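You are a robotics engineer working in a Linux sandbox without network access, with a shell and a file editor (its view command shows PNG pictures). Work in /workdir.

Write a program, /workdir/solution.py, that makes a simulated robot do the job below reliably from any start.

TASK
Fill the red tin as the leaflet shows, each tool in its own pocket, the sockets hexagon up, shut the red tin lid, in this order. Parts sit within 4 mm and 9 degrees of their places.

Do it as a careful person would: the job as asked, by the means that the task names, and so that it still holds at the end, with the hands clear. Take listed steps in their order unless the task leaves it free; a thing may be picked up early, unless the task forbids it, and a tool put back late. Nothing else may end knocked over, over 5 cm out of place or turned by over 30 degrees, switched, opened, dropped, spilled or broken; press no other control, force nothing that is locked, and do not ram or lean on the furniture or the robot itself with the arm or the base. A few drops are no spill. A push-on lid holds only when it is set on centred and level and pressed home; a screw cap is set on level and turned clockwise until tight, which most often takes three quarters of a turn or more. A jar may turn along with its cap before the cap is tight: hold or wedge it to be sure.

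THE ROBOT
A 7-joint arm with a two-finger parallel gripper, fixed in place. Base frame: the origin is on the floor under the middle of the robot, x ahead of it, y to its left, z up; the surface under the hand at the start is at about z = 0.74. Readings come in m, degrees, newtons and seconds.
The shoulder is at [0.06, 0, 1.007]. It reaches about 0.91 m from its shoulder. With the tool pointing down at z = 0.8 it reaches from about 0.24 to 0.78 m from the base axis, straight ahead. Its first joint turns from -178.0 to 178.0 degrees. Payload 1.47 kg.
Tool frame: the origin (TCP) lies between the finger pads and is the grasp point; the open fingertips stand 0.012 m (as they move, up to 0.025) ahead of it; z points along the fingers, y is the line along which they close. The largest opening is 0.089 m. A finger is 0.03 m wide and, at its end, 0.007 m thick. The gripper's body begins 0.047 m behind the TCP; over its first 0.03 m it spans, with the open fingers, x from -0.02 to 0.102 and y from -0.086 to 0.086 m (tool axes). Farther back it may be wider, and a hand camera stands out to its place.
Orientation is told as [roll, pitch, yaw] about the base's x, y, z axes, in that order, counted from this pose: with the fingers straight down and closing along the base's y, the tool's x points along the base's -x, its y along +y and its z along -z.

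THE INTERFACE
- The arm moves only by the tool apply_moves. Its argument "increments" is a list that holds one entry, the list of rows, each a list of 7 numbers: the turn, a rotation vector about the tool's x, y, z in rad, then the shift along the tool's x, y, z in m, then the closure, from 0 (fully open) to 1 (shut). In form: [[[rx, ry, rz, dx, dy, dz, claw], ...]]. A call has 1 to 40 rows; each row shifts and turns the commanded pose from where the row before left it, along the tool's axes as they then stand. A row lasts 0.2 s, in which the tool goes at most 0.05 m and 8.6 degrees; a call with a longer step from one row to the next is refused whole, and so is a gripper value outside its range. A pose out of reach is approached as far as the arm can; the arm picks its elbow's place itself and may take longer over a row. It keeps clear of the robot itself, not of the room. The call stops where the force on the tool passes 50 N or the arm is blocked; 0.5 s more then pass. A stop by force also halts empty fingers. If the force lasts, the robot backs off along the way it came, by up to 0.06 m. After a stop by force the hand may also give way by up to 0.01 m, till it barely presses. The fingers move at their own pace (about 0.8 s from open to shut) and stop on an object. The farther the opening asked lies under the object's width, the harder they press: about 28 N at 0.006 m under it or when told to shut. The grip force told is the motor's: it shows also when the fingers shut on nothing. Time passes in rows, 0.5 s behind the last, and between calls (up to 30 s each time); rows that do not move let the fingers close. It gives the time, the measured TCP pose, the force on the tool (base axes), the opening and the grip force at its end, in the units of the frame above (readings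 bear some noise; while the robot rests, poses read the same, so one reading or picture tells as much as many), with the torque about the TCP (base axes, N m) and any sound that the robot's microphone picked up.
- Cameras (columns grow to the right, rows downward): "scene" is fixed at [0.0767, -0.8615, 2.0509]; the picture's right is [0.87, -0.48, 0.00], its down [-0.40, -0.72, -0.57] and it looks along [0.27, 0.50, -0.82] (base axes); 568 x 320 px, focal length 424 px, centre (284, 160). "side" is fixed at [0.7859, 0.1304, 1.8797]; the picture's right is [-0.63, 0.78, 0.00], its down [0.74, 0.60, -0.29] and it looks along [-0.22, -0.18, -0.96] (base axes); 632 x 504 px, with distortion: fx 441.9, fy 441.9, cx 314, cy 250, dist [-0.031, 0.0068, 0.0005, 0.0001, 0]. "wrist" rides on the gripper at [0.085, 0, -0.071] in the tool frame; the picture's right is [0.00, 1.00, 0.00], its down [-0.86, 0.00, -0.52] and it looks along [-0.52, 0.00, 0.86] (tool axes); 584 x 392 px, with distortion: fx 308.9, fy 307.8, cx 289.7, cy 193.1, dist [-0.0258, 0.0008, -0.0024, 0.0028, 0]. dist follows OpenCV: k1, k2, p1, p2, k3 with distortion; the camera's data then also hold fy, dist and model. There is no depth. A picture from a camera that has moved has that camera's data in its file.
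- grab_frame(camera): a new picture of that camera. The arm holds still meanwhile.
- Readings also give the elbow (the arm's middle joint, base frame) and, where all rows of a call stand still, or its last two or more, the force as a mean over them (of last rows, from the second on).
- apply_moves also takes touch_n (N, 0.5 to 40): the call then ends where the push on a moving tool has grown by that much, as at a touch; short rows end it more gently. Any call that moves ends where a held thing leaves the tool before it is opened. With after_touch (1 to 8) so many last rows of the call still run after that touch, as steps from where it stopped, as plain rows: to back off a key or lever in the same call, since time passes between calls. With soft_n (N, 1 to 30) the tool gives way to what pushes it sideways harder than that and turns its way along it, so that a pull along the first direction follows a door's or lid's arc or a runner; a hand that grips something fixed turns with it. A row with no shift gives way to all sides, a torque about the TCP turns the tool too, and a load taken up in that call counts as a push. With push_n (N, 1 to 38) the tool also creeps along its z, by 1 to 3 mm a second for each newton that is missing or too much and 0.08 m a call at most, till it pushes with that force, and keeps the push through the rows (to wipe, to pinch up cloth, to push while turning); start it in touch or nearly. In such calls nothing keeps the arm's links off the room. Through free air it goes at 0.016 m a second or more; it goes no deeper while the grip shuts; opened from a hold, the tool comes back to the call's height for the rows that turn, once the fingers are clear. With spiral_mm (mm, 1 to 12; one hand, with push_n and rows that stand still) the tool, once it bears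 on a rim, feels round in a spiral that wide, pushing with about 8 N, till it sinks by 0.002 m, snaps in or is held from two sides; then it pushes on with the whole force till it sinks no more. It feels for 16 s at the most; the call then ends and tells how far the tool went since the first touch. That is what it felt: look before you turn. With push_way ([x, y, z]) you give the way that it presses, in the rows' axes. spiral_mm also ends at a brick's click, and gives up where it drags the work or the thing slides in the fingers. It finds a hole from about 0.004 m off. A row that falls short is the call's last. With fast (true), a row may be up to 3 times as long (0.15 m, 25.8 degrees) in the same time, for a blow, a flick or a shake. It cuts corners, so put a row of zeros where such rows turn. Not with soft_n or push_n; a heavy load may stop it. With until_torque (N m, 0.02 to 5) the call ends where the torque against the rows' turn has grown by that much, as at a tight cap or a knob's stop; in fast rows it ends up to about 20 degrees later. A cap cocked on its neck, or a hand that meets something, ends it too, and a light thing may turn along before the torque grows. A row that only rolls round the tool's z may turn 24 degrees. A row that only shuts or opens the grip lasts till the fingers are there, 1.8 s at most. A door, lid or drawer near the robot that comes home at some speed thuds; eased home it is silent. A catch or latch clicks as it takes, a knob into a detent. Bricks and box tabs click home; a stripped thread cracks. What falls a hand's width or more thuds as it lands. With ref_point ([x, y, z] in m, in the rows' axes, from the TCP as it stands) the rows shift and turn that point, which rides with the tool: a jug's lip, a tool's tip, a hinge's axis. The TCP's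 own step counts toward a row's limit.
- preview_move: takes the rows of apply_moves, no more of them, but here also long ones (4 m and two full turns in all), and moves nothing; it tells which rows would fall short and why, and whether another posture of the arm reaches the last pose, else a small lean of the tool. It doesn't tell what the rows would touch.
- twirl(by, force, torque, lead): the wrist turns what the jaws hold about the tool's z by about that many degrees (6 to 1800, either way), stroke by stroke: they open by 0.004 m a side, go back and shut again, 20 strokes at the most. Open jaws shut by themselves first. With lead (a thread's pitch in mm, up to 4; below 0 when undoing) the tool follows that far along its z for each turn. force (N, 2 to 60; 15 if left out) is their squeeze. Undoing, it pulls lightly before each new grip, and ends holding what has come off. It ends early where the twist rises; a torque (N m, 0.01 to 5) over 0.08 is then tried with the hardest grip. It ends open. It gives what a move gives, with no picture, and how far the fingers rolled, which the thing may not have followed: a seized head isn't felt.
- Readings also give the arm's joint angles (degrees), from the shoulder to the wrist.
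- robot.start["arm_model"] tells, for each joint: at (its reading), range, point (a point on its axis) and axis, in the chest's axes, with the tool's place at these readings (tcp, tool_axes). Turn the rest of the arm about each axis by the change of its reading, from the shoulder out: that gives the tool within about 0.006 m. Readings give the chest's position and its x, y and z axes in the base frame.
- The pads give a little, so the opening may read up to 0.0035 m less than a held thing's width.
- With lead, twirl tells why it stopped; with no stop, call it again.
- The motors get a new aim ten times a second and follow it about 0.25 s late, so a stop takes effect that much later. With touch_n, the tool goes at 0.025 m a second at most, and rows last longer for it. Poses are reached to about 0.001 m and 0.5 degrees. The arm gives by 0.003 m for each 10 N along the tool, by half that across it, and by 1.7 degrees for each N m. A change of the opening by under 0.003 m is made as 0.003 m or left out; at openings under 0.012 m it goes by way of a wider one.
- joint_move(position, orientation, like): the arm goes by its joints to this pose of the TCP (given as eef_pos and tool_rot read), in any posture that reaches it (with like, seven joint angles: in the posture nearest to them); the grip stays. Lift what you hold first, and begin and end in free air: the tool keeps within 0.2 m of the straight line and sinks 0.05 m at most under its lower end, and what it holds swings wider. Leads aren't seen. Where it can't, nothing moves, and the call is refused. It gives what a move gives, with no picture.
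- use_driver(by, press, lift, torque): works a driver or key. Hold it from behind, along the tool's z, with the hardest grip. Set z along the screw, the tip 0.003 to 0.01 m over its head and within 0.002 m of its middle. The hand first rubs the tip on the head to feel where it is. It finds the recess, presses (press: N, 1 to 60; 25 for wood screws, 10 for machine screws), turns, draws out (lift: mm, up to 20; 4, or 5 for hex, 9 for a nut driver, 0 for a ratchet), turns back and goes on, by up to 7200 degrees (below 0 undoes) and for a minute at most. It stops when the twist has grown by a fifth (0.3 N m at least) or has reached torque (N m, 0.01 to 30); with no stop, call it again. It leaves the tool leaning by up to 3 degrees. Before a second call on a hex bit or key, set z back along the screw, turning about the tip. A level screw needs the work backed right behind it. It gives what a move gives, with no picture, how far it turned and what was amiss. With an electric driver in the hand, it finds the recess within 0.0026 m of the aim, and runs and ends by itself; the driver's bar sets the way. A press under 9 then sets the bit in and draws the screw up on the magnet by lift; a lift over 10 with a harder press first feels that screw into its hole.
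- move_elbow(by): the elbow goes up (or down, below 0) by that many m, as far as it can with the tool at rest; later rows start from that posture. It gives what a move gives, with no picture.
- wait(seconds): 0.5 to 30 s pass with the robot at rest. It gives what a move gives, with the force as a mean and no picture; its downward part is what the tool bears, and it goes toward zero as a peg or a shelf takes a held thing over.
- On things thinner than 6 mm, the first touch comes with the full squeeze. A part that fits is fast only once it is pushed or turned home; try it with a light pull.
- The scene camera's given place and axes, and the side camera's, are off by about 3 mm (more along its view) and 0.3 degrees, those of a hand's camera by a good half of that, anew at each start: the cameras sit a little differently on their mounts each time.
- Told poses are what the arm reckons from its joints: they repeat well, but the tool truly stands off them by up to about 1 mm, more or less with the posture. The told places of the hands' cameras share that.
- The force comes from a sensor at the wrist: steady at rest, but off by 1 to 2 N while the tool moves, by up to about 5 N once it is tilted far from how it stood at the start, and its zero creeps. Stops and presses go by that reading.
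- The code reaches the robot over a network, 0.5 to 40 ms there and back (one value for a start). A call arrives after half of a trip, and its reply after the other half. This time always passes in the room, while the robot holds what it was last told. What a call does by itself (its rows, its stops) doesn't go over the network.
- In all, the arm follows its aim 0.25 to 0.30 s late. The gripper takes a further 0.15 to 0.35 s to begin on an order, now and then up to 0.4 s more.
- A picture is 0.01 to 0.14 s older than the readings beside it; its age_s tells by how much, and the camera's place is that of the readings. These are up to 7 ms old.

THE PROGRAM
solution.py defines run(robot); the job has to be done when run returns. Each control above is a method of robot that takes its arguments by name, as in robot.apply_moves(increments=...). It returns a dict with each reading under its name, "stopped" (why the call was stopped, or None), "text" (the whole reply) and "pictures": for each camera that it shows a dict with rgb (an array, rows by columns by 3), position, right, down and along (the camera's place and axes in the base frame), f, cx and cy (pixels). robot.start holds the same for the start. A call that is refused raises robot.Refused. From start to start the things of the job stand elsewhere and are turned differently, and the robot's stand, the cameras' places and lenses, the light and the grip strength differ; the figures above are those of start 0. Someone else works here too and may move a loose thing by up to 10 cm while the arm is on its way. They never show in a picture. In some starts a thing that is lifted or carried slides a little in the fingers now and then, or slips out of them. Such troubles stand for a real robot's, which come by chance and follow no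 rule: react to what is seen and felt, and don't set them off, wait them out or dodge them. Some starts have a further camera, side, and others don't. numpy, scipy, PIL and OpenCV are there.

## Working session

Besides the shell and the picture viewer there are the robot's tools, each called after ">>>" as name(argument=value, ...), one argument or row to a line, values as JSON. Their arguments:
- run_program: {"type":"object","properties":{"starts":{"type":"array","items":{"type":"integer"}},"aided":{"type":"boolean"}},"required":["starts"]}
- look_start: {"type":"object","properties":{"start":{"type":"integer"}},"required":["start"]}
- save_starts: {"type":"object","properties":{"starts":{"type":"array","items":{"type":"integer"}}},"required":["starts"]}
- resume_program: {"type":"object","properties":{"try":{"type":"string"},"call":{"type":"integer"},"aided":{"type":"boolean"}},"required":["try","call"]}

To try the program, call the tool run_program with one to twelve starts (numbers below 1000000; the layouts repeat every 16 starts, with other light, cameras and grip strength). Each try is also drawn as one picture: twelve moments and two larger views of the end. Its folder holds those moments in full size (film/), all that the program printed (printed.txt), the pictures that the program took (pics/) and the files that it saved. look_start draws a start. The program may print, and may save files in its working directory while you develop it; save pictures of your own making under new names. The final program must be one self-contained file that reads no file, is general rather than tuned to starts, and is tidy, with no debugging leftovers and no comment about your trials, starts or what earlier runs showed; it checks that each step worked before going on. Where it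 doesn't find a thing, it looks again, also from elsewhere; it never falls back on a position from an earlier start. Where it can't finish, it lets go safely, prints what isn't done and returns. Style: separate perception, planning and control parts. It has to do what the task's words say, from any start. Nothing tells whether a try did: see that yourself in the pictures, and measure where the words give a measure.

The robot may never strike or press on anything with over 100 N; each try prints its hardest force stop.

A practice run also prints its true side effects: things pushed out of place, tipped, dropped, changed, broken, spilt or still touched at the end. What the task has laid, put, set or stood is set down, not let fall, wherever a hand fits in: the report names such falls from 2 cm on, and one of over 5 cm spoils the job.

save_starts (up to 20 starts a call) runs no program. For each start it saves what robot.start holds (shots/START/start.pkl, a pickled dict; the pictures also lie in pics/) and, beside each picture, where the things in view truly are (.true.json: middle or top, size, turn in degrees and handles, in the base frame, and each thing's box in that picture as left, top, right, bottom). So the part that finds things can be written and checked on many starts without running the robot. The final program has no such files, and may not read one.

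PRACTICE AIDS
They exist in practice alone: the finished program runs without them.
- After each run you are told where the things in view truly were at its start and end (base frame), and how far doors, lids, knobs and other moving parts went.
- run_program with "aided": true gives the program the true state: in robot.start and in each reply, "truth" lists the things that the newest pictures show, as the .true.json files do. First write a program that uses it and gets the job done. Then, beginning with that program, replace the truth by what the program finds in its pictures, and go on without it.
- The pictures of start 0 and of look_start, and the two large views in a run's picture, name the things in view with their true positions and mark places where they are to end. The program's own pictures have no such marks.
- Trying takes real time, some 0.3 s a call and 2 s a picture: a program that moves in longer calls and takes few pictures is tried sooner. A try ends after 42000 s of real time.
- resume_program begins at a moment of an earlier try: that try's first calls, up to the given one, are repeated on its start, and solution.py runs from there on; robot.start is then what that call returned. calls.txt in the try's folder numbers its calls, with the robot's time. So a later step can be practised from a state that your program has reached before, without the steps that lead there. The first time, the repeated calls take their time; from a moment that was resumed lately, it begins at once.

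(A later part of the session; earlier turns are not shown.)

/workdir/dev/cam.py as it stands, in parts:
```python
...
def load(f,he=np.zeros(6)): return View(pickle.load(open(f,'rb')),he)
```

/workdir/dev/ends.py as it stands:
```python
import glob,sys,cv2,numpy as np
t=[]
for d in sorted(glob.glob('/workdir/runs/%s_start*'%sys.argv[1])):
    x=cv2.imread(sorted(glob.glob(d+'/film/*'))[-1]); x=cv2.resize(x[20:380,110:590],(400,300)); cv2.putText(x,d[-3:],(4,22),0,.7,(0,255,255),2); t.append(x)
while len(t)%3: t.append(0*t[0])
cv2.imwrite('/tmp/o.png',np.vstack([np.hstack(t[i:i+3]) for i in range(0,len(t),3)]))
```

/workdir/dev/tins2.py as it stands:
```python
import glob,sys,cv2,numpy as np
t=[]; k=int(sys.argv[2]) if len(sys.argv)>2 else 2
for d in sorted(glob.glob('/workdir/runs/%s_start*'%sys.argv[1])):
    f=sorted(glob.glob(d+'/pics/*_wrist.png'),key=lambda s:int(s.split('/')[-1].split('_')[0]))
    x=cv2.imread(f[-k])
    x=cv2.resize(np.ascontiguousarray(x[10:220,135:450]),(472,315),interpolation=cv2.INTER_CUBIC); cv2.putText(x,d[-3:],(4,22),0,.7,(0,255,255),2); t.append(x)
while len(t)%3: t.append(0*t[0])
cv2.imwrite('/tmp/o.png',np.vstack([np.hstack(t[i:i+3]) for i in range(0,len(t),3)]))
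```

>>> run_program(
  starts=[205,207,208,209,210,211,212,213],
)

```text
start 205: the program ran to its end; ended at 1878 s after 928 calls; force stops 0; side effects: none; picture: runs/047_start205/film.png
truly, at the start (base frame, m): twenty-two millimetre chrome socket middle [0.659, 0.1, 0.767], turned 10.0 degrees; nineteen millimetre chrome socket middle [0.406, 0.101, 0.755], turned -132.0 degrees; seventeen millimetre chrome socket middle [0.539, 0.19, 0.767], turned -64.0 degrees; fifteen millimetre chrome socket middle [0.74, 0.073, 0.767], turned -91.0 degrees; fourteen millimetre chrome socket middle [0.487, 0.156, 0.767], turned -51.0 degrees; thirteen millimetre chrome socket middle [0.423, -0.045, 0.755], turned -107.0 degrees; twelve millimetre chrome socket middle [0.756, 0.258, 0.749], turned 179.0 degrees; eleven millimetre chrome socket middle [0.559, 0.077, 0.767], turned -90.0 degrees; ten millimetre chrome socket middle [0.433, 0.202, 0.755], turned -50.0 degrees; yellow hex bit middle [0.692, 0.203, 0.769], turned -90.0 degrees; orange square bit middle [0.692, 0.143, 0.769], turned -90.0 degrees; white triangle bit middle [0.692, 0.173, 0.769], turned -90.0 degrees; large knurled ratchet middle [0.581, -0.332, 0.771], turned 0.0 degrees; small knurled ratchet middle [0.569, -0.384, 0.772], turned 0.0 degrees; long chrome extension middle [0.567, -0.427, 0.765], turned 0.0 degrees; short chrome extension middle [0.487, -0.522, 0.753], turned 82.0 degrees
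truly, at the end (base frame, m): twenty-two millimetre chrome socket middle [0.613, -0.012, 0.772], turned 55.0 degrees; nineteen millimetre chrome socket middle [0.614, -0.049, 0.772], turned -132.0 degrees; seventeen millimetre chrome socket middle [0.613, -0.084, 0.772], turned -64.0 degrees; fifteen millimetre chrome socket middle [0.613, -0.117, 0.772], turned -91.0 degrees; fourteen millimetre chrome socket middle [0.613, -0.147, 0.772], turned -50.0 degrees; thirteen millimetre chrome socket middle [0.613, -0.177, 0.772], turned -107.0 degrees; twelve millimetre chrome socket middle [0.612, -0.204, 0.772], turned -3.0 degrees; eleven millimetre chrome socket middle [0.612, -0.231, 0.772], turned -90.0 degrees; ten millimetre chrome socket middle [0.613, -0.258, 0.772], turned -65.0 degrees; large knurled ratchet middle [0.569, -0.088, 0.775], turned -90.0 degrees; small knurled ratchet middle [0.535, -0.068, 0.776], turned 90.0 degrees; long chrome extension middle [0.503, -0.072, 0.769], turned -90.0 degrees; short chrome extension middle [0.504, -0.21, 0.769], turned -90.0 degrees; red tin lid middle [0.555, -0.132, 0.791], turned to -0.0 degrees (shut 0.0, open 130.0); red tin middle [0.555, -0.132, 0.762], turned -90.0 degrees; grey work board middle [0.617, -0.132, 0.752], turned -90.0 degrees
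truly, parts that move: red tin lid turns from 0 (shut) to 130 (open) degrees: 130 at the start, -0 to 130 on the way, -0 at the end

start 207: the program ran to its end; ended at 1315 s after 677 calls; force stops 0; side effects: none; picture: runs/047_start207/film.png
truly, at the start (base frame, m): twenty-two millimetre chrome socket middle [0.743, 0.266, 0.767], turned -15.0 degrees; nineteen millimetre chrome socket middle [0.463, 0.093, 0.767], turned -78.0 degrees; seventeen millimetre chrome socket middle [0.438, 0.051, 0.755], turned -94.0 degrees; fifteen millimetre chrome socket middle [0.6, 0.111, 0.767], turned -54.0 degrees; fourteen millimetre chrome socket middle [0.477, 0.32, 0.755], turned 10.0 degrees; thirteen millimetre chrome socket middle [0.436, 0.149, 0.755], turned -60.0 degrees; twelve millimetre chrome socket middle [0.591, 0.29, 0.755], turned -35.0 degrees; eleven millimetre chrome socket middle [0.757, 0.093, 0.767], turned 74.0 degrees; ten millimetre chrome socket middle [0.491, 0.26, 0.767], turned -4.0 degrees; red cross bit middle [0.692, 0.133, 0.769], turned -90.0 degrees; yellow hex bit middle [0.692, 0.253, 0.769], turned -90.0 degrees; green star bit middle [0.692, 0.163, 0.769], turned -90.0 degrees; blue flat bit middle [0.692, 0.103, 0.769], turned -90.0 degrees; orange square bit middle [0.692, 0.193, 0.769], turned -90.0 degrees; white triangle bit middle [0.692, 0.223, 0.769], turned -90.0 degrees; large knurled ratchet middle [0.58, -0.282, 0.771], turned 0.0 degrees
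truly, at the end (base frame, m): twenty-two millimetre chrome socket middle [0.613, 0.038, 0.772], turned -15.0 degrees; nineteen millimetre chrome socket middle [0.613, 0.0, 0.772], turned -138.0 degrees; seventeen millimetre chrome socket middle [0.613, -0.034, 0.772], turned -155.0 degrees; fifteen millimetre chrome socket middle [0.612, -0.067, 0.772], turned -54.0 degrees; fourteen millimetre chrome socket middle [0.612, -0.098, 0.772], turned 10.0 degrees; thirteen millimetre chrome socket middle [0.613, -0.127, 0.772], turned -60.0 degrees; twelve millimetre chrome socket middle [0.612, -0.155, 0.772], turned -35.0 degrees; eleven millimetre chrome socket middle [0.612, -0.182, 0.772], turned -121.0 degrees; ten millimetre chrome socket middle [0.612, -0.209, 0.772], turned -3.0 degrees; small knurled ratchet middle [0.534, -0.018, 0.776], turned 90.0 degrees; long chrome extension middle [0.504, -0.022, 0.769], turned -90.0 degrees; short chrome extension middle [0.503, -0.162, 0.769], turned -90.0 degrees; red tin lid middle [0.554, -0.082, 0.791], turned to -0.0 degrees (shut 0.0, open 130.0); red tin middle [0.555, -0.082, 0.762], turned -90.0 degrees; grey work board middle [0.617, -0.082, 0.752], turned -90.0 degrees
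truly, parts that move: red tin lid turns from 0 (shut) to 130 (open) degrees: 130 at the start, -0 to 130 on the way, -0 at the end

start 208: the program ran to its end; ended at 1415 s after 712 calls; force stops 0; side effects: none; picture: runs/047_start208/film.png
truly, at the start (base frame, m): twenty-two millimetre chrome socket middle [0.747, 0.106, 0.767], turned -126.0 degrees; nineteen millimetre chrome socket middle [0.411, -0.107, 0.755], turned -107.0 degrees; seventeen millimetre chrome socket middle [0.51, -0.003, 0.767], turned -30.0 degrees; fifteen millimetre chrome socket middle [0.628, -0.056, 0.767], turned 8.0 degrees; fourteen millimetre chrome socket middle [0.452, 0.172, 0.755], turned -54.0 degrees; thirteen millimetre chrome socket middle [0.519, 0.152, 0.749], turned -180.0 degrees; twelve millimetre chrome socket middle [0.659, 0.023, 0.767], turned -32.0 degrees; eleven millimetre chrome socket middle [0.726, -0.052, 0.767], turned -166.0 degrees; ten millimetre chrome socket middle [0.474, 0.043, 0.767], turned -7.0 degrees; red cross bit middle [0.692, -0.017, 0.769], turned -90.0 degrees; yellow hex bit middle [0.692, 0.103, 0.769], turned -90.0 degrees; green star bit middle [0.692, 0.013, 0.769], turned -90.0 degrees; blue flat bit middle [0.692, -0.047, 0.769], turned -90.0 degrees; orange square bit middle [0.692, 0.043, 0.769], turned -90.0 degrees; white triangle bit middle [0.692, 0.073, 0.769], turned -90.0 degrees; large knurled ratchet middle [0.581, -0.432, 0.771], turned 0.0 degrees
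truly, at the end (base frame, m): twenty-two millimetre chrome socket middle [0.613, -0.112, 0.772], turned -142.0 degrees; nineteen millimetre chrome socket middle [0.613, -0.15, 0.772], turned -107.0 degrees; seventeen millimetre chrome socket middle [0.613, -0.185, 0.772], turned -30.0 degrees; fifteen millimetre chrome socket middle [0.612, -0.217, 0.772], turned 21.0 degrees; fourteen millimetre chrome socket middle [0.612, -0.247, 0.772], turned -69.0 degrees; thirteen millimetre chrome socket middle [0.613, -0.276, 0.772], turned 162.0 degrees; twelve millimetre chrome socket middle [0.612, -0.304, 0.772], turned -122.0 degrees; eleven millimetre chrome socket middle [0.612, -0.332, 0.772], turned -166.0 degrees; ten millimetre chrome socket middle [0.612, -0.359, 0.772], turned -7.0 degrees; red cross bit middle [0.571, -0.31, 0.774], turned -74.0 degrees; yellow hex bit middle [0.571, -0.334, 0.774], turned -90.0 degrees; blue flat bit middle [0.539, -0.309, 0.774], turned -90.0 degrees; orange square bit middle [0.539, -0.334, 0.774], turned -90.0 degrees; white triangle bit middle [0.539, -0.358, 0.774], turned -90.0 degrees; large knurled ratchet middle [0.569, -0.189, 0.775], turned -90.0 degrees; small knurled ratchet middle [0.536, -0.168, 0.776], turned 90.0 degrees

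start 209: the program ran to its end; ended at 1786 s after 932 calls; force stops 0; side effects: none; picture: runs/047_start209/film.png
truly, at the start (base frame, m): twenty-two millimetre chrome socket middle [0.633, 0.149, 0.767], turned 73.0 degrees; nineteen millimetre chrome socket middle [0.421, 0.204, 0.755], turned -83.0 degrees; seventeen millimetre chrome socket middle [0.421, 0.091, 0.755], turned -4.0 degrees; fifteen millimetre chrome socket middle [0.724, 0.073, 0.767], turned 16.0 degrees; fourteen millimetre chrome socket middle [0.487, 0.253, 0.75], turned 179.0 degrees; thirteen millimetre chrome socket middle [0.559, 0.135, 0.767], turned -90.0 degrees; twelve millimetre chrome socket middle [0.592, 0.207, 0.767], turned -18.0 degrees; eleven millimetre chrome socket middle [0.596, 0.059, 0.767], turned -138.0 degrees; ten millimetre chrome socket middle [0.487, 0.157, 0.767], turned -166.0 degrees; red cross bit middle [0.692, 0.083, 0.769], turned -90.0 degrees; yellow hex bit middle [0.692, 0.203, 0.769], turned -90.0 degrees; green star bit middle [0.692, 0.113, 0.769], turned -90.0 degrees; blue flat bit middle [0.692, 0.053, 0.769], turned -90.0 degrees; orange square bit middle [0.692, 0.143, 0.769], turned -90.0 degrees; white triangle bit middle [0.692, 0.173, 0.769], turned -90.0 degrees; large knurled ratchet middle [0.581, -0.332, 0.771], turned 0.0 degrees
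truly, at the end (base frame, m): twenty-two millimetre chrome socket middle [0.613, -0.012, 0.772], turned 73.0 degrees; nineteen millimetre chrome socket middle [0.612, -0.049, 0.772], turned -82.0 degrees; seventeen millimetre chrome socket middle [0.613, -0.085, 0.772], turned -4.0 degrees; fifteen millimetre chrome socket middle [0.613, -0.117, 0.772], turned -13.0 degrees; fourteen millimetre chrome socket middle [0.613, -0.147, 0.772], turned 118.0 degrees; thirteen millimetre chrome socket middle [0.613, -0.176, 0.772], turned -90.0 degrees; twelve millimetre chrome socket middle [0.613, -0.204, 0.772], turned -18.0 degrees; eleven millimetre chrome socket middle [0.613, -0.231, 0.772], turned -139.0 degrees; ten millimetre chrome socket middle [0.613, -0.259, 0.772], turned -165.0 degrees; large knurled ratchet middle [0.569, -0.088, 0.775], turned -90.0 degrees; small knurled ratchet middle [0.535, -0.068, 0.776], turned 90.0 degrees; short chrome extension middle [0.502, -0.21, 0.769], turned -90.0 degrees; red tin lid middle [0.555, -0.132, 0.791], turned to -0.0 degrees (shut 0.0, open 130.0); red tin middle [0.555, -0.132, 0.762], turned -90.0 degrees; grey work board middle [0.617, -0.132, 0.752], turned -90.0 degrees
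truly, parts that move: red tin lid turns from 0 (shut) to 130 (open) degrees: 130 at the start, -0 to 130 on the way, -0 at the end

start 210: the program ran to its end; ended at 1545 s after 829 calls; force stops 0; side effects: none; picture: runs/047_start210/film.png
truly, at the start (base frame, m): twenty-two millimetre chrome socket middle [0.631, 0.206, 0.767], turned -59.0 degrees; nineteen millimetre chrome socket middle [0.525, 0.125, 0.767], turned -113.0 degrees; seventeen millimetre chrome socket middle [0.591, 0.13, 0.767], turned 104.0 degrees; fifteen millimetre chrome socket middle [0.648, 0.114, 0.767], turned -88.0 degrees; fourteen millimetre chrome socket middle [0.531, 0.224, 0.767], turned -4.0 degrees; thirteen millimetre chrome socket middle [0.473, 0.092, 0.755], turned -111.0 degrees; twelve millimetre chrome socket middle [0.621, 0.307, 0.749], turned 1.0 degrees; eleven millimetre chrome socket middle [0.704, 0.097, 0.767], turned -13.0 degrees; ten millimetre chrome socket middle [0.492, 0.314, 0.755], turned -153.0 degrees; red cross bit middle [0.742, 0.133, 0.769], turned -90.0 degrees; green star bit middle [0.742, 0.163, 0.769], turned -90.0 degrees; blue flat bit middle [0.742, 0.103, 0.769], turned -90.0 degrees; orange square bit middle [0.742, 0.193, 0.769], turned -90.0 degrees; large knurled ratchet middle [0.631, -0.282, 0.771], turned 0.0 degrees; small knurled ratchet middle [0.619, -0.334, 0.772], turned 0.0 degrees; long chrome extension middle [0.617, -0.377, 0.765], turned 0.0 degrees
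truly, at the end (base frame, m): twenty-two millimetre chrome socket middle [0.662, 0.038, 0.772], turned -60.0 degrees; nineteen millimetre chrome socket middle [0.663, 0.0, 0.772], turned -113.0 degrees; seventeen millimetre chrome socket middle [0.663, -0.035, 0.772], turned 104.0 degrees; fifteen millimetre chrome socket middle [0.663, -0.066, 0.772], turned -88.0 degrees; fourteen millimetre chrome socket middle [0.663, -0.098, 0.772], turned -5.0 degrees; thirteen millimetre chrome socket middle [0.663, -0.126, 0.772], turned -115.0 degrees; twelve millimetre chrome socket middle [0.663, -0.154, 0.772], turned 150.0 degrees; eleven millimetre chrome socket middle [0.663, -0.182, 0.772], turned -13.0 degrees; ten millimetre chrome socket middle [0.663, -0.208, 0.772], turned -153.0 degrees; large knurled ratchet middle [0.619, -0.039, 0.775], turned -89.0 degrees; small knurled ratchet middle [0.584, -0.018, 0.776], turned 90.0 degrees; long chrome extension middle [0.553, -0.023, 0.769], turned -90.0 degrees; short chrome extension middle [0.553, -0.162, 0.769], turned -91.0 degrees; red tin lid middle [0.605, -0.082, 0.791], turned to -0.0 degrees (shut 0.0, open 130.0); red tin middle [0.605, -0.082, 0.762], turned -90.0 degrees; grey work board middle [0.667, -0.082, 0.752], turned -90.0 degrees
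truly, parts that move: red tin lid turns from 0 (shut) to 130 (open) degrees: 130 at the start, -0 to 130 on the way, -0 at the end

start 211: the program ran to its end; ended at 2229 s after 1159 calls; force stops 0; side effects: none; picture: runs/047_start211/film.png
truly, at the start (base frame, m): twenty-two millimetre chrome socket middle [0.747, 0.088, 0.767], turned -70.0 degrees; nineteen millimetre chrome socket middle [0.42, -0.037, 0.753], turned 95.0 degrees; seventeen millimetre chrome socket middle [0.421, 0.078, 0.755], turned 146.0 degrees; fifteen millimetre chrome socket middle [0.638, 0.03, 0.767], turned 134.0 degrees; fourteen millimetre chrome socket middle [0.508, 0.096, 0.767], turned 11.0 degrees; thirteen millimetre chrome socket middle [0.524, -0.003, 0.767], turned -128.0 degrees; twelve millimetre chrome socket middle [0.751, 0.188, 0.755], turned 66.0 degrees; eleven millimetre chrome socket middle [0.659, -0.018, 0.767], turned 33.0 degrees; ten millimetre chrome socket middle [0.482, 0.21, 0.755], turned -173.0 degrees; yellow hex bit middle [0.692, 0.153, 0.769], turned -90.0 degrees; green star bit middle [0.692, 0.063, 0.769], turned -90.0 degrees; orange square bit middle [0.692, 0.093, 0.769], turned -90.0 degrees; white triangle bit middle [0.692, 0.123, 0.769], turned -90.0 degrees; large knurled ratchet middle [0.581, -0.382, 0.771], turned 0.0 degrees; small knurled ratchet middle [0.569, -0.434, 0.772], turned 0.0 degrees; long chrome extension middle [0.567, -0.477, 0.765], turned 0.0 degrees
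truly, at the end (base frame, m): twenty-two millimetre chrome socket middle [0.613, -0.062, 0.772], turned -85.0 degrees; nineteen millimetre chrome socket middle [0.613, -0.1, 0.772], turned 41.0 degrees; seventeen millimetre chrome socket middle [0.613, -0.135, 0.772], turned 146.0 degrees; fifteen millimetre chrome socket middle [0.613, -0.167, 0.772], turned 134.0 degrees; fourteen millimetre chrome socket middle [0.612, -0.197, 0.772], turned 11.0 degrees; thirteen millimetre chrome socket middle [0.613, -0.226, 0.772], turned -113.0 degrees; twelve millimetre chrome socket middle [0.613, -0.254, 0.772], turned 81.0 degrees; eleven millimetre chrome socket middle [0.612, -0.282, 0.772], turned 34.0 degrees; ten millimetre chrome socket middle [0.614, -0.308, 0.772], turned 172.0 degrees; large knurled ratchet middle [0.569, -0.138, 0.775], turned -90.0 degrees; small knurled ratchet middle [0.534, -0.118, 0.776], turned 90.0 degrees; long chrome extension middle [0.503, -0.122, 0.769], turned -90.0 degrees; short chrome extension middle [0.503, -0.261, 0.769], turned -90.0 degrees; red tin lid middle [0.555, -0.182, 0.791], turned to -0.0 degrees (shut 0.0, open 130.0); red tin middle [0.555, -0.182, 0.762], turned -90.0 degrees; grey work board middle [0.617, -0.182, 0.752], turned -90.0 degrees
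truly, parts that move: red tin lid turns from 0 (shut) to 130 (open) degrees: 130 at the start, -0 to 130 on the way, -0 at the end

start 212: the program ran to its end; ended at 1495 s after 780 calls; force stops 0; side effects: none; picture: runs/047_start212/film.png
truly, at the start (base frame, m): twenty-two millimetre chrome socket middle [0.782, 0.086, 0.767], turned -90.0 degrees; nineteen millimetre chrome socket middle [0.575, 0.209, 0.753], turned 179.0 degrees; seventeen millimetre chrome socket middle [0.493, 0.058, 0.755], turned 153.0 degrees; fifteen millimetre chrome socket middle [0.776, -0.011, 0.767], turned -169.0 degrees; fourteen millimetre chrome socket middle [0.499, 0.226, 0.755], turned 171.0 degrees; thirteen millimetre chrome socket middle [0.475, 0.144, 0.755], turned -125.0 degrees; twelve millimetre chrome socket middle [0.659, 0.048, 0.767], turned 79.0 degrees; eleven millimetre chrome socket middle [0.616, -0.004, 0.767], turned -103.0 degrees; ten millimetre chrome socket middle [0.509, 0.123, 0.767], turned 6.0 degrees; yellow hex bit middle [0.742, 0.153, 0.769], turned -90.0 degrees; green star bit middle [0.742, 0.063, 0.769], turned -90.0 degrees; orange square bit middle [0.742, 0.093, 0.769], turned -90.0 degrees; white triangle bit middle [0.742, 0.123, 0.769], turned -90.0 degrees; large knurled ratchet middle [0.63, -0.382, 0.771], turned 0.0 degrees; small knurled ratchet middle [0.619, -0.434, 0.772], turned 0.0 degrees; long chrome extension middle [0.432, -0.433, 0.747], turned 116.0 degrees
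truly, at the end (base frame, m): twenty-two millimetre chrome socket middle [0.662, -0.062, 0.772], turned -76.0 degrees; nineteen millimetre chrome socket middle [0.663, -0.1, 0.772], turned 156.0 degrees; seventeen millimetre chrome socket middle [0.663, -0.134, 0.772], turned 154.0 degrees; fifteen millimetre chrome socket middle [0.662, -0.167, 0.772], turned -170.0 degrees; fourteen millimetre chrome socket middle [0.663, -0.197, 0.772], turned 171.0 degrees; thirteen millimetre chrome socket middle [0.662, -0.227, 0.772], turned -169.0 degrees; twelve millimetre chrome socket middle [0.662, -0.255, 0.772], turned -11.0 degrees; eleven millimetre chrome socket middle [0.662, -0.282, 0.772], turned -106.0 degrees; ten millimetre chrome socket middle [0.662, -0.309, 0.772], turned 6.0 degrees; large knurled ratchet middle [0.619, -0.139, 0.775], turned -90.0 degrees; small knurled ratchet middle [0.585, -0.118, 0.776], turned 89.0 degrees; long chrome extension middle [0.554, -0.122, 0.769], turned -90.0 degrees; red tin lid middle [0.604, -0.182, 0.791], turned to -0.0 degrees (shut 0.0, open 130.0); red tin middle [0.605, -0.182, 0.762], turned -90.0 degrees; grey work board middle [0.667, -0.182, 0.752], turned -90.0 degrees
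truly, parts that move: red tin lid turns from 0 (shut) to 130 (open) degrees: 130 at the start, -0 to 130 on the way, -0 at the end

start 213: the program ran to its end; ended at 1291 s after 664 calls; force stops 0; side effects: none; picture: runs/047_start213/film.png
truly, at the start (base frame, m): twenty-two millimetre chrome socket middle [0.747, 0.115, 0.767], turned -102.0 degrees; nineteen millimetre chrome socket middle [0.428, 0.092, 0.755], turned 122.0 degrees; seventeen millimetre chrome socket middle [0.408, 0.036, 0.755], turned 173.0 degrees; fifteen millimetre chrome socket middle [0.637, 0.051, 0.767], turned 34.0 degrees; fourteen millimetre chrome socket middle [0.427, 0.176, 0.755], turned 33.0 degrees; thirteen millimetre chrome socket middle [0.531, 0.123, 0.767], turned -173.0 degrees; twelve millimetre chrome socket middle [0.673, 0.258, 0.749], turned -1.0 degrees; eleven millimetre chrome socket middle [0.59, 0.036, 0.767], turned 178.0 degrees; ten millimetre chrome socket middle [0.499, 0.135, 0.767], turned -90.0 degrees; red cross bit middle [0.692, 0.083, 0.769], turned -90.0 degrees; yellow hex bit middle [0.692, 0.203, 0.769], turned -90.0 degrees; green star bit middle [0.692, 0.113, 0.769], turned -90.0 degrees; blue flat bit middle [0.692, 0.053, 0.769], turned -90.0 degrees; orange square bit middle [0.692, 0.143, 0.769], turned -90.0 degrees; white triangle bit middle [0.692, 0.173, 0.769], turned -90.0 degrees; large knurled ratchet middle [0.581, -0.332, 0.771], turned 0.0 degrees
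truly, at the end (base frame, m): twenty-two millimetre chrome socket middle [0.613, -0.012, 0.772], turned -117.0 degrees; nineteen millimetre chrome socket middle [0.613, -0.05, 0.772], turned 121.0 degrees; seventeen millimetre chrome socket middle [0.612, -0.084, 0.772], turned 173.0 degrees; fifteen millimetre chrome socket middle [0.613, -0.117, 0.772], turned 19.0 degrees; fourteen millimetre chrome socket middle [0.613, -0.147, 0.772], turned 33.0 degrees; thirteen millimetre chrome socket middle [0.613, -0.176, 0.772], turned 112.0 degrees; twelve millimetre chrome socket middle [0.612, -0.204, 0.772], turned -138.0 degrees; eleven millimetre chrome socket middle [0.613, -0.232, 0.772], turned 134.0 degrees; ten millimetre chrome socket middle [0.613, -0.259, 0.772], turned -90.0 degrees; large knurled ratchet middle [0.569, -0.088, 0.775], turned -90.0 degrees; small knurled ratchet middle [0.534, -0.068, 0.776], turned 90.0 degrees; long chrome extension middle [0.502, -0.072, 0.769], turned -90.0 degrees; short chrome extension middle [0.504, -0.21, 0.769], turned -90.0 degrees; red tin lid middle [0.555, -0.132, 0.791], turned to -0.0 degrees (shut 0.0, open 130.0); red tin middle [0.555, -0.132, 0.762], turned -90.0 degrees; grey work board middle [0.617, -0.132, 0.752], turned -90.0 degrees
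truly, parts that move: red tin lid turns from 0 (shut) to 130 (open) degrees: 130 at the start, -0 to 130 on the way, -0 at the end
```

```bash
cd /workdir; cat src/[a-y]_*.py | cmp - solution.py && echo clean; ls runs/047_start205; wc -c runs/047*/printed.txt; for d in runs/047*; do echo $d $(ls $d/pics | wc -l) $(grep -c -i "left the tool" $d/calls.txt); done; sed -n '150,153p' runs/047_start205/calls.txt | cut -c1-250; python3 dev/ends.py 047; cp /tmp/o.png /tmp/ends.png; python3 dev/tins2.py 047
```

```text
clean
calls.txt
film
film.png
pics
printed.txt
solution.py
0 runs/047_start205/printed.txt
0 runs/047_start207/printed.txt
0 runs/047_start208/printed.txt
0 runs/047_start209/printed.txt
0 runs/047_start210/printed.txt
0 runs/047_start211/printed.txt
0 runs/047_start212/printed.txt
0 runs/047_start213/printed.txt
0 total
runs/047_start205 548 0
runs/047_start207 376 0
runs/047_start208 392 0
runs/047_start209 530 0
runs/047_start210 450 0
runs/047_start211 636 0
runs/047_start212 430 0
runs/047_start213 356 0
150 337.0 s apply_moves
151 337.1 s grab_frame
152 337.9 s move_elbow
153 339.9 s apply_moves
```

View /tmp/ends.png

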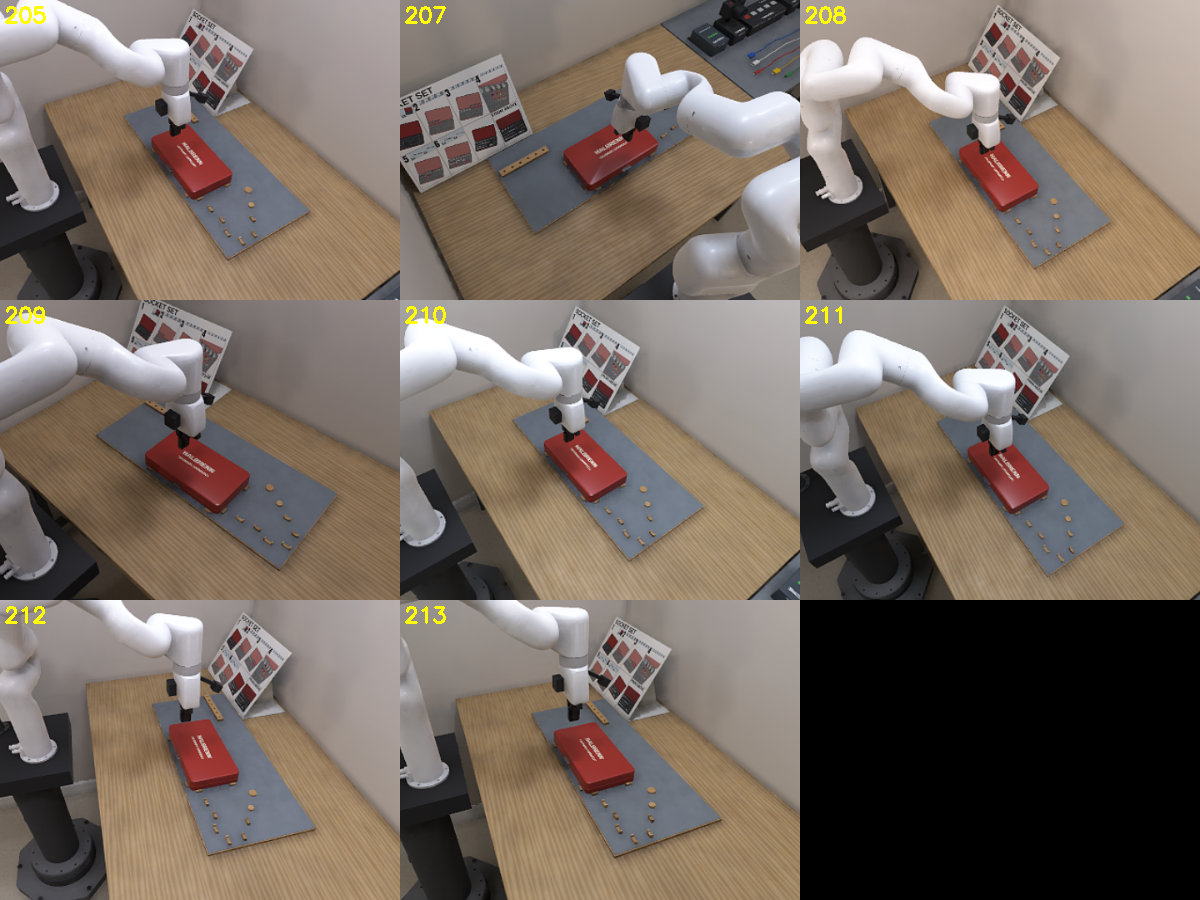

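View /tmp/o.png

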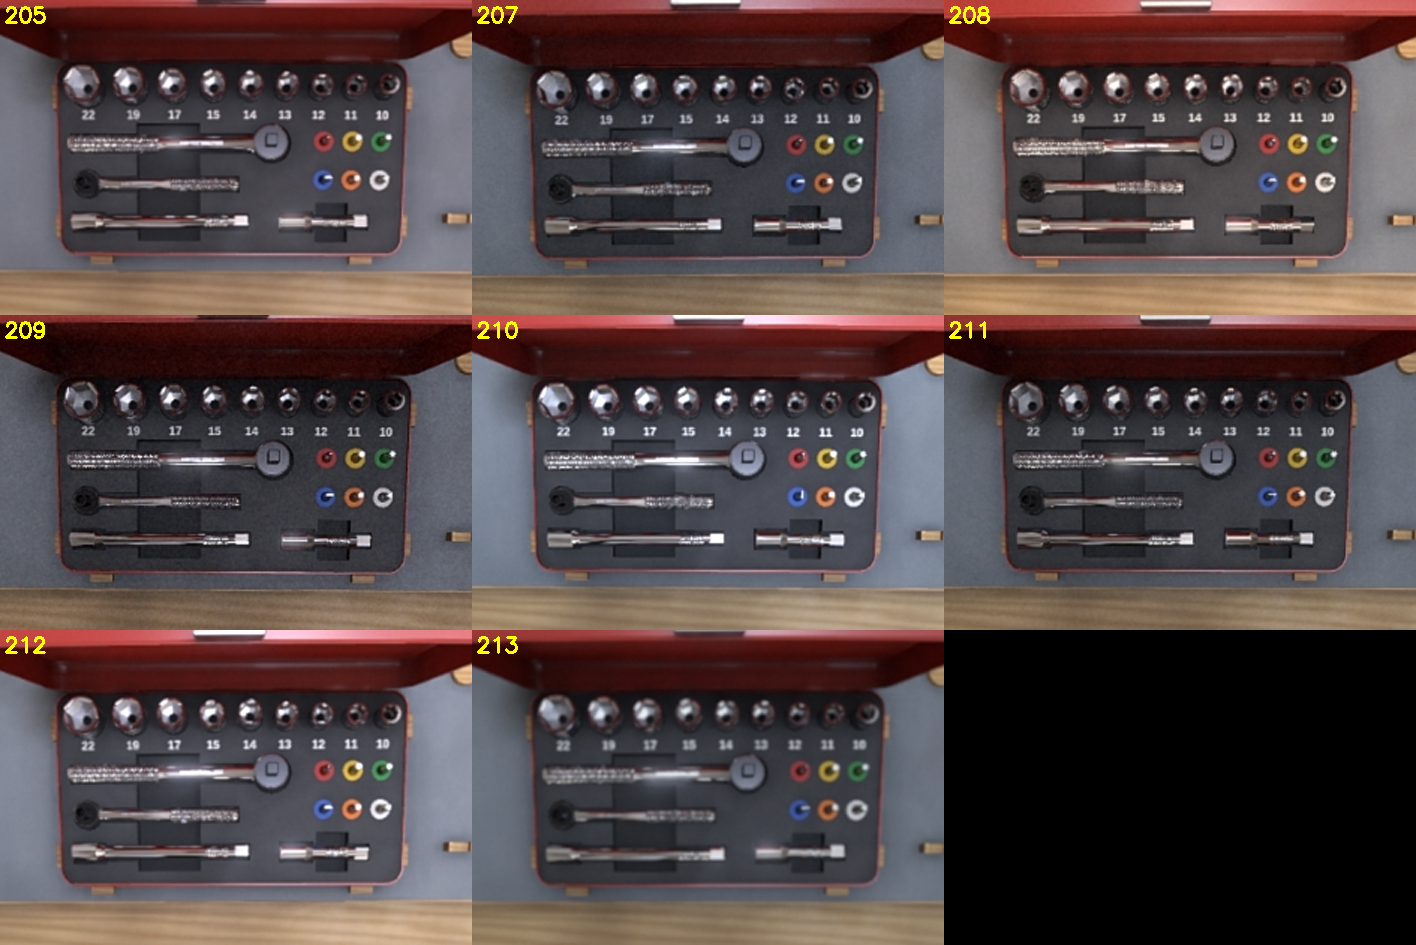

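```bash
cd /workdir && cat dev/sheet.py; echo ----; cat dev/zoom.py; echo ---; ls runs/047_start211/pics | sed -n '1,8p'; cat runs/047_start211/pics/$(ls runs/047_start211/pics | grep json | sed -n 20p); grep -v -E "^[0-9]+ [0-9.]+ s [a-z_]+$" runs/047*/calls.txt | cut -c1-200 | sed 's/[0-9.]\+/N/g' | sort | uniq -c | sort -rn | head
```

```text
import sys,cv2,numpy as np
d=sys.argv[1]; t=[]
for n in sys.argv[2:]:
    x=cv2.imread(f'{d}/pics/{int(n):03d}_wrist.png'); x=cv2.resize(x,(438,294),interpolation=cv2.INTER_AREA); cv2.putText(x,n,(4,22),0,.7,(0,255,255),2); t.append(x)
while len(t)%3: t.append(0*t[0])
cv2.imwrite('/tmp/o.png',np.vstack([np.hstack(t[i:i+3]) for i in range(0,len(t),3)]))
----
import sys,cv2,json,numpy as np,glob
d=sys.argv[1]; P=np.array(eval(sys.argv[2])); h=int(sys.argv[3]); t=[]
for n in sys.argv[4:]:
    f=f'{d}/pics/{int(n):03d}_wrist'; j=json.load(open(f+'.json')); x=cv2.imread(f+'.png'); q=P-j['position']
    u=int(j['cx']+j['f']*(q@j['right'])/(q@j['along'])); v=int(j['cy']+j['f']*(q@j['down'])/(q@j['along']))
    u=min(max(u,0),583); v=min(max(v,0),391)
    x=np.pad(x,((h,h),(h,h),(0,0)))[v:v+2*h,u:u+2*h]; x=cv2.resize(x,(320,320),interpolation=cv2.INTER_CUBIC); cv2.putText(x,n,(4,22),0,.7,(0,255,255),2); t.append(x)
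while len(t)%4: t.append(0*t[0])
cv2.imwrite('/tmp/o.png',np.vstack([np.hstack(t[i:i+4]) for i in range(0,len(t),4)]))
---
000_scene.json
000_scene.png
000_side.json
000_side.png
000_wrist.json
000_wrist.png
003_wrist.json
003_wrist.png
{"position": [0.3568, -0.6235, 1.0396], "right": [0.0016, -1.0, -0.0051], "down": [-0.9998, -0.0018, 0.0203], "along": [-0.0203, 0.005, -0.9998], "f": 308.9, "cx": 289.7, "cy": 193.1, "fy": 307.8, "dist": [-0.0258, 0.0008, -0.0024, 0.0028, 0], "model": "radial", "age_s": 0.033}
```

```bash
cd /workdir && cat > dev/surveys.py <<'E'
import sys,glob,json,numpy as np
for d in sorted(glob.glob('runs/%s_start*'%sys.argv[1])):
    hi=[]
    for f in sorted(glob.glob(d+'/pics/*_wrist.json')):
        j=json.load(open(f)); hi.append((int(f.split('/')[-1][:3]),j['position'][2]>0.94 and j['along'][2]<-0.94))
    runs=[];cur=[]
    for n,h in hi+[(0,False)]:
        if h: cur.append(n)
        else:
            if len(cur)>=9: runs.append((cur[0],cur[-1]))
            cur=[]
    print(d[-3:],len(hi),runs[1:])
E
python3 dev/surveys.py 047
```

```text
205 272 [(240, 276), (303, 336)]
207 186 [(625, 657)]
208 194 [(241, 278)]
209 263 [(154, 188), (667, 702), (861, 890)]
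210 223 [(367, 399), (583, 614)]
211 316 [(111, 112), (461, 491), (731, 765), (866, 897)]
212 213 [(249, 282), (728, 760)]
213 176 []
```

```bash
cd /workdir && cat > dev/surveys.py <<'E'
import sys,glob,json,numpy as np,cv2
rows=[]
for d in sorted(glob.glob('runs/%s_start*'%sys.argv[1])):
    hi=[]
    for f in glob.glob(d+'/pics/*_wrist.json'):
        j=json.load(open(f)); hi.append((int(f.split('/')[-1].split('_')[0]),j['position'][2]>0.94 and j['along'][2]<-0.94))
    hi.sort(); N=[n for n,_ in hi]; runs=[];cur=[]
    for n,h in hi+[(0,False)]:
        if h: cur.append(n)
        else:
            if len(cur)>=9: runs.append((cur[0],cur[-1]))
            cur=[]
    print(d[-3:],len(hi),runs[1:])
    if d[-3:] in sys.argv[2:]:
        for a,b in runs[1:]:
            i=N.index(a); t=[]
            for n in N[i-5:i]:
                x=cv2.resize(cv2.imread(f'{d}/pics/{n:03d}_wrist.png')[40:,60:524],(290,220),interpolation=cv2.INTER_AREA); cv2.putText(x,f'{d[-3:]}:{n}',(4,18),0,.55,(0,255,255),2); t.append(x)
            rows.append(np.hstack(t))
if rows: cv2.imwrite('/tmp/o.png',np.vstack(rows))
E
python3 dev/surveys.py 047 205 211
```

```text
205 272 [(240, 276), (303, 336)]
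207 186 [(625, 657)]
208 194 [(241, 278)]
209 263 [(154, 188), (667, 702), (861, 890)]
210 223 [(367, 399), (583, 614)]
211 316 [(461, 491), (731, 765), (866, 897), (1096, 1126)]
212 213 [(249, 282), (728, 760)]
213 176 []
```

View /tmp/o.png

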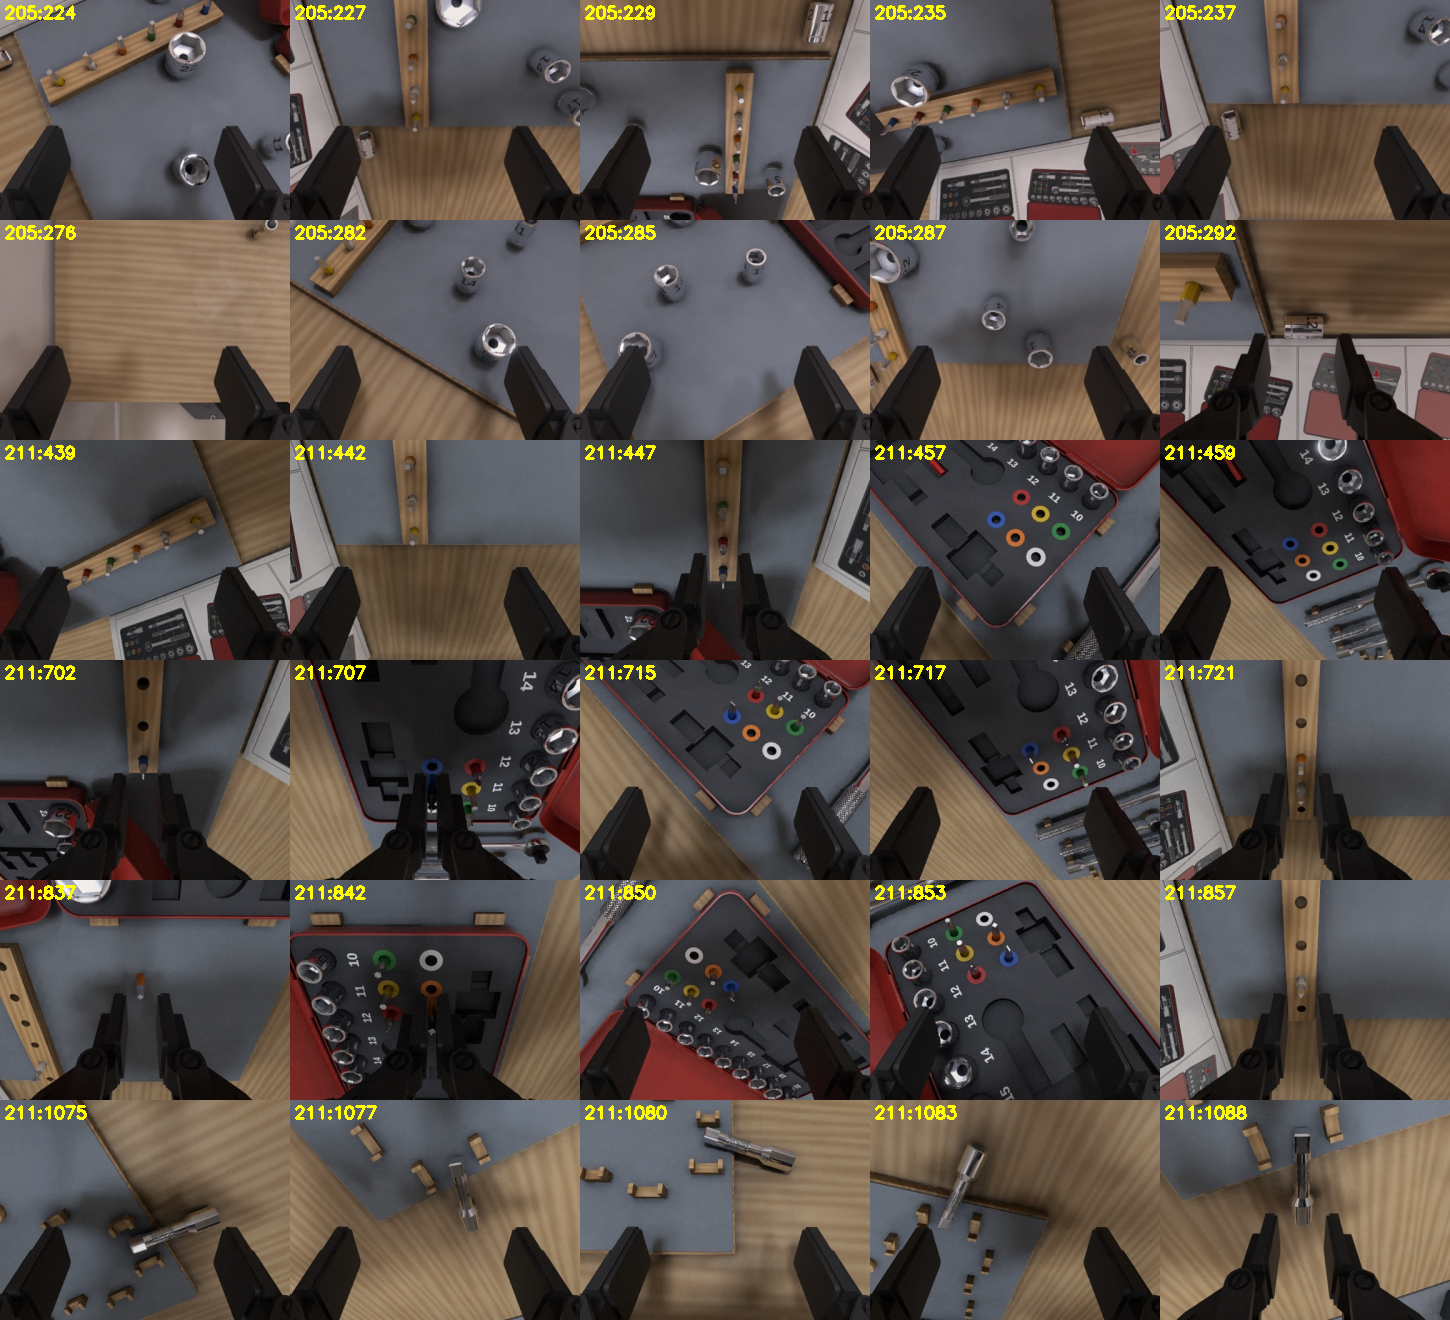

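```bash
cd /workdir && sed -i 's/N\[i-5:i\]/N[i-6:i]/; s/(290,220)/(240,182)/' dev/surveys.py && python3 dev/surveys.py 047 207 208 209 210 212 >/dev/null
```

```text
(no output)
```

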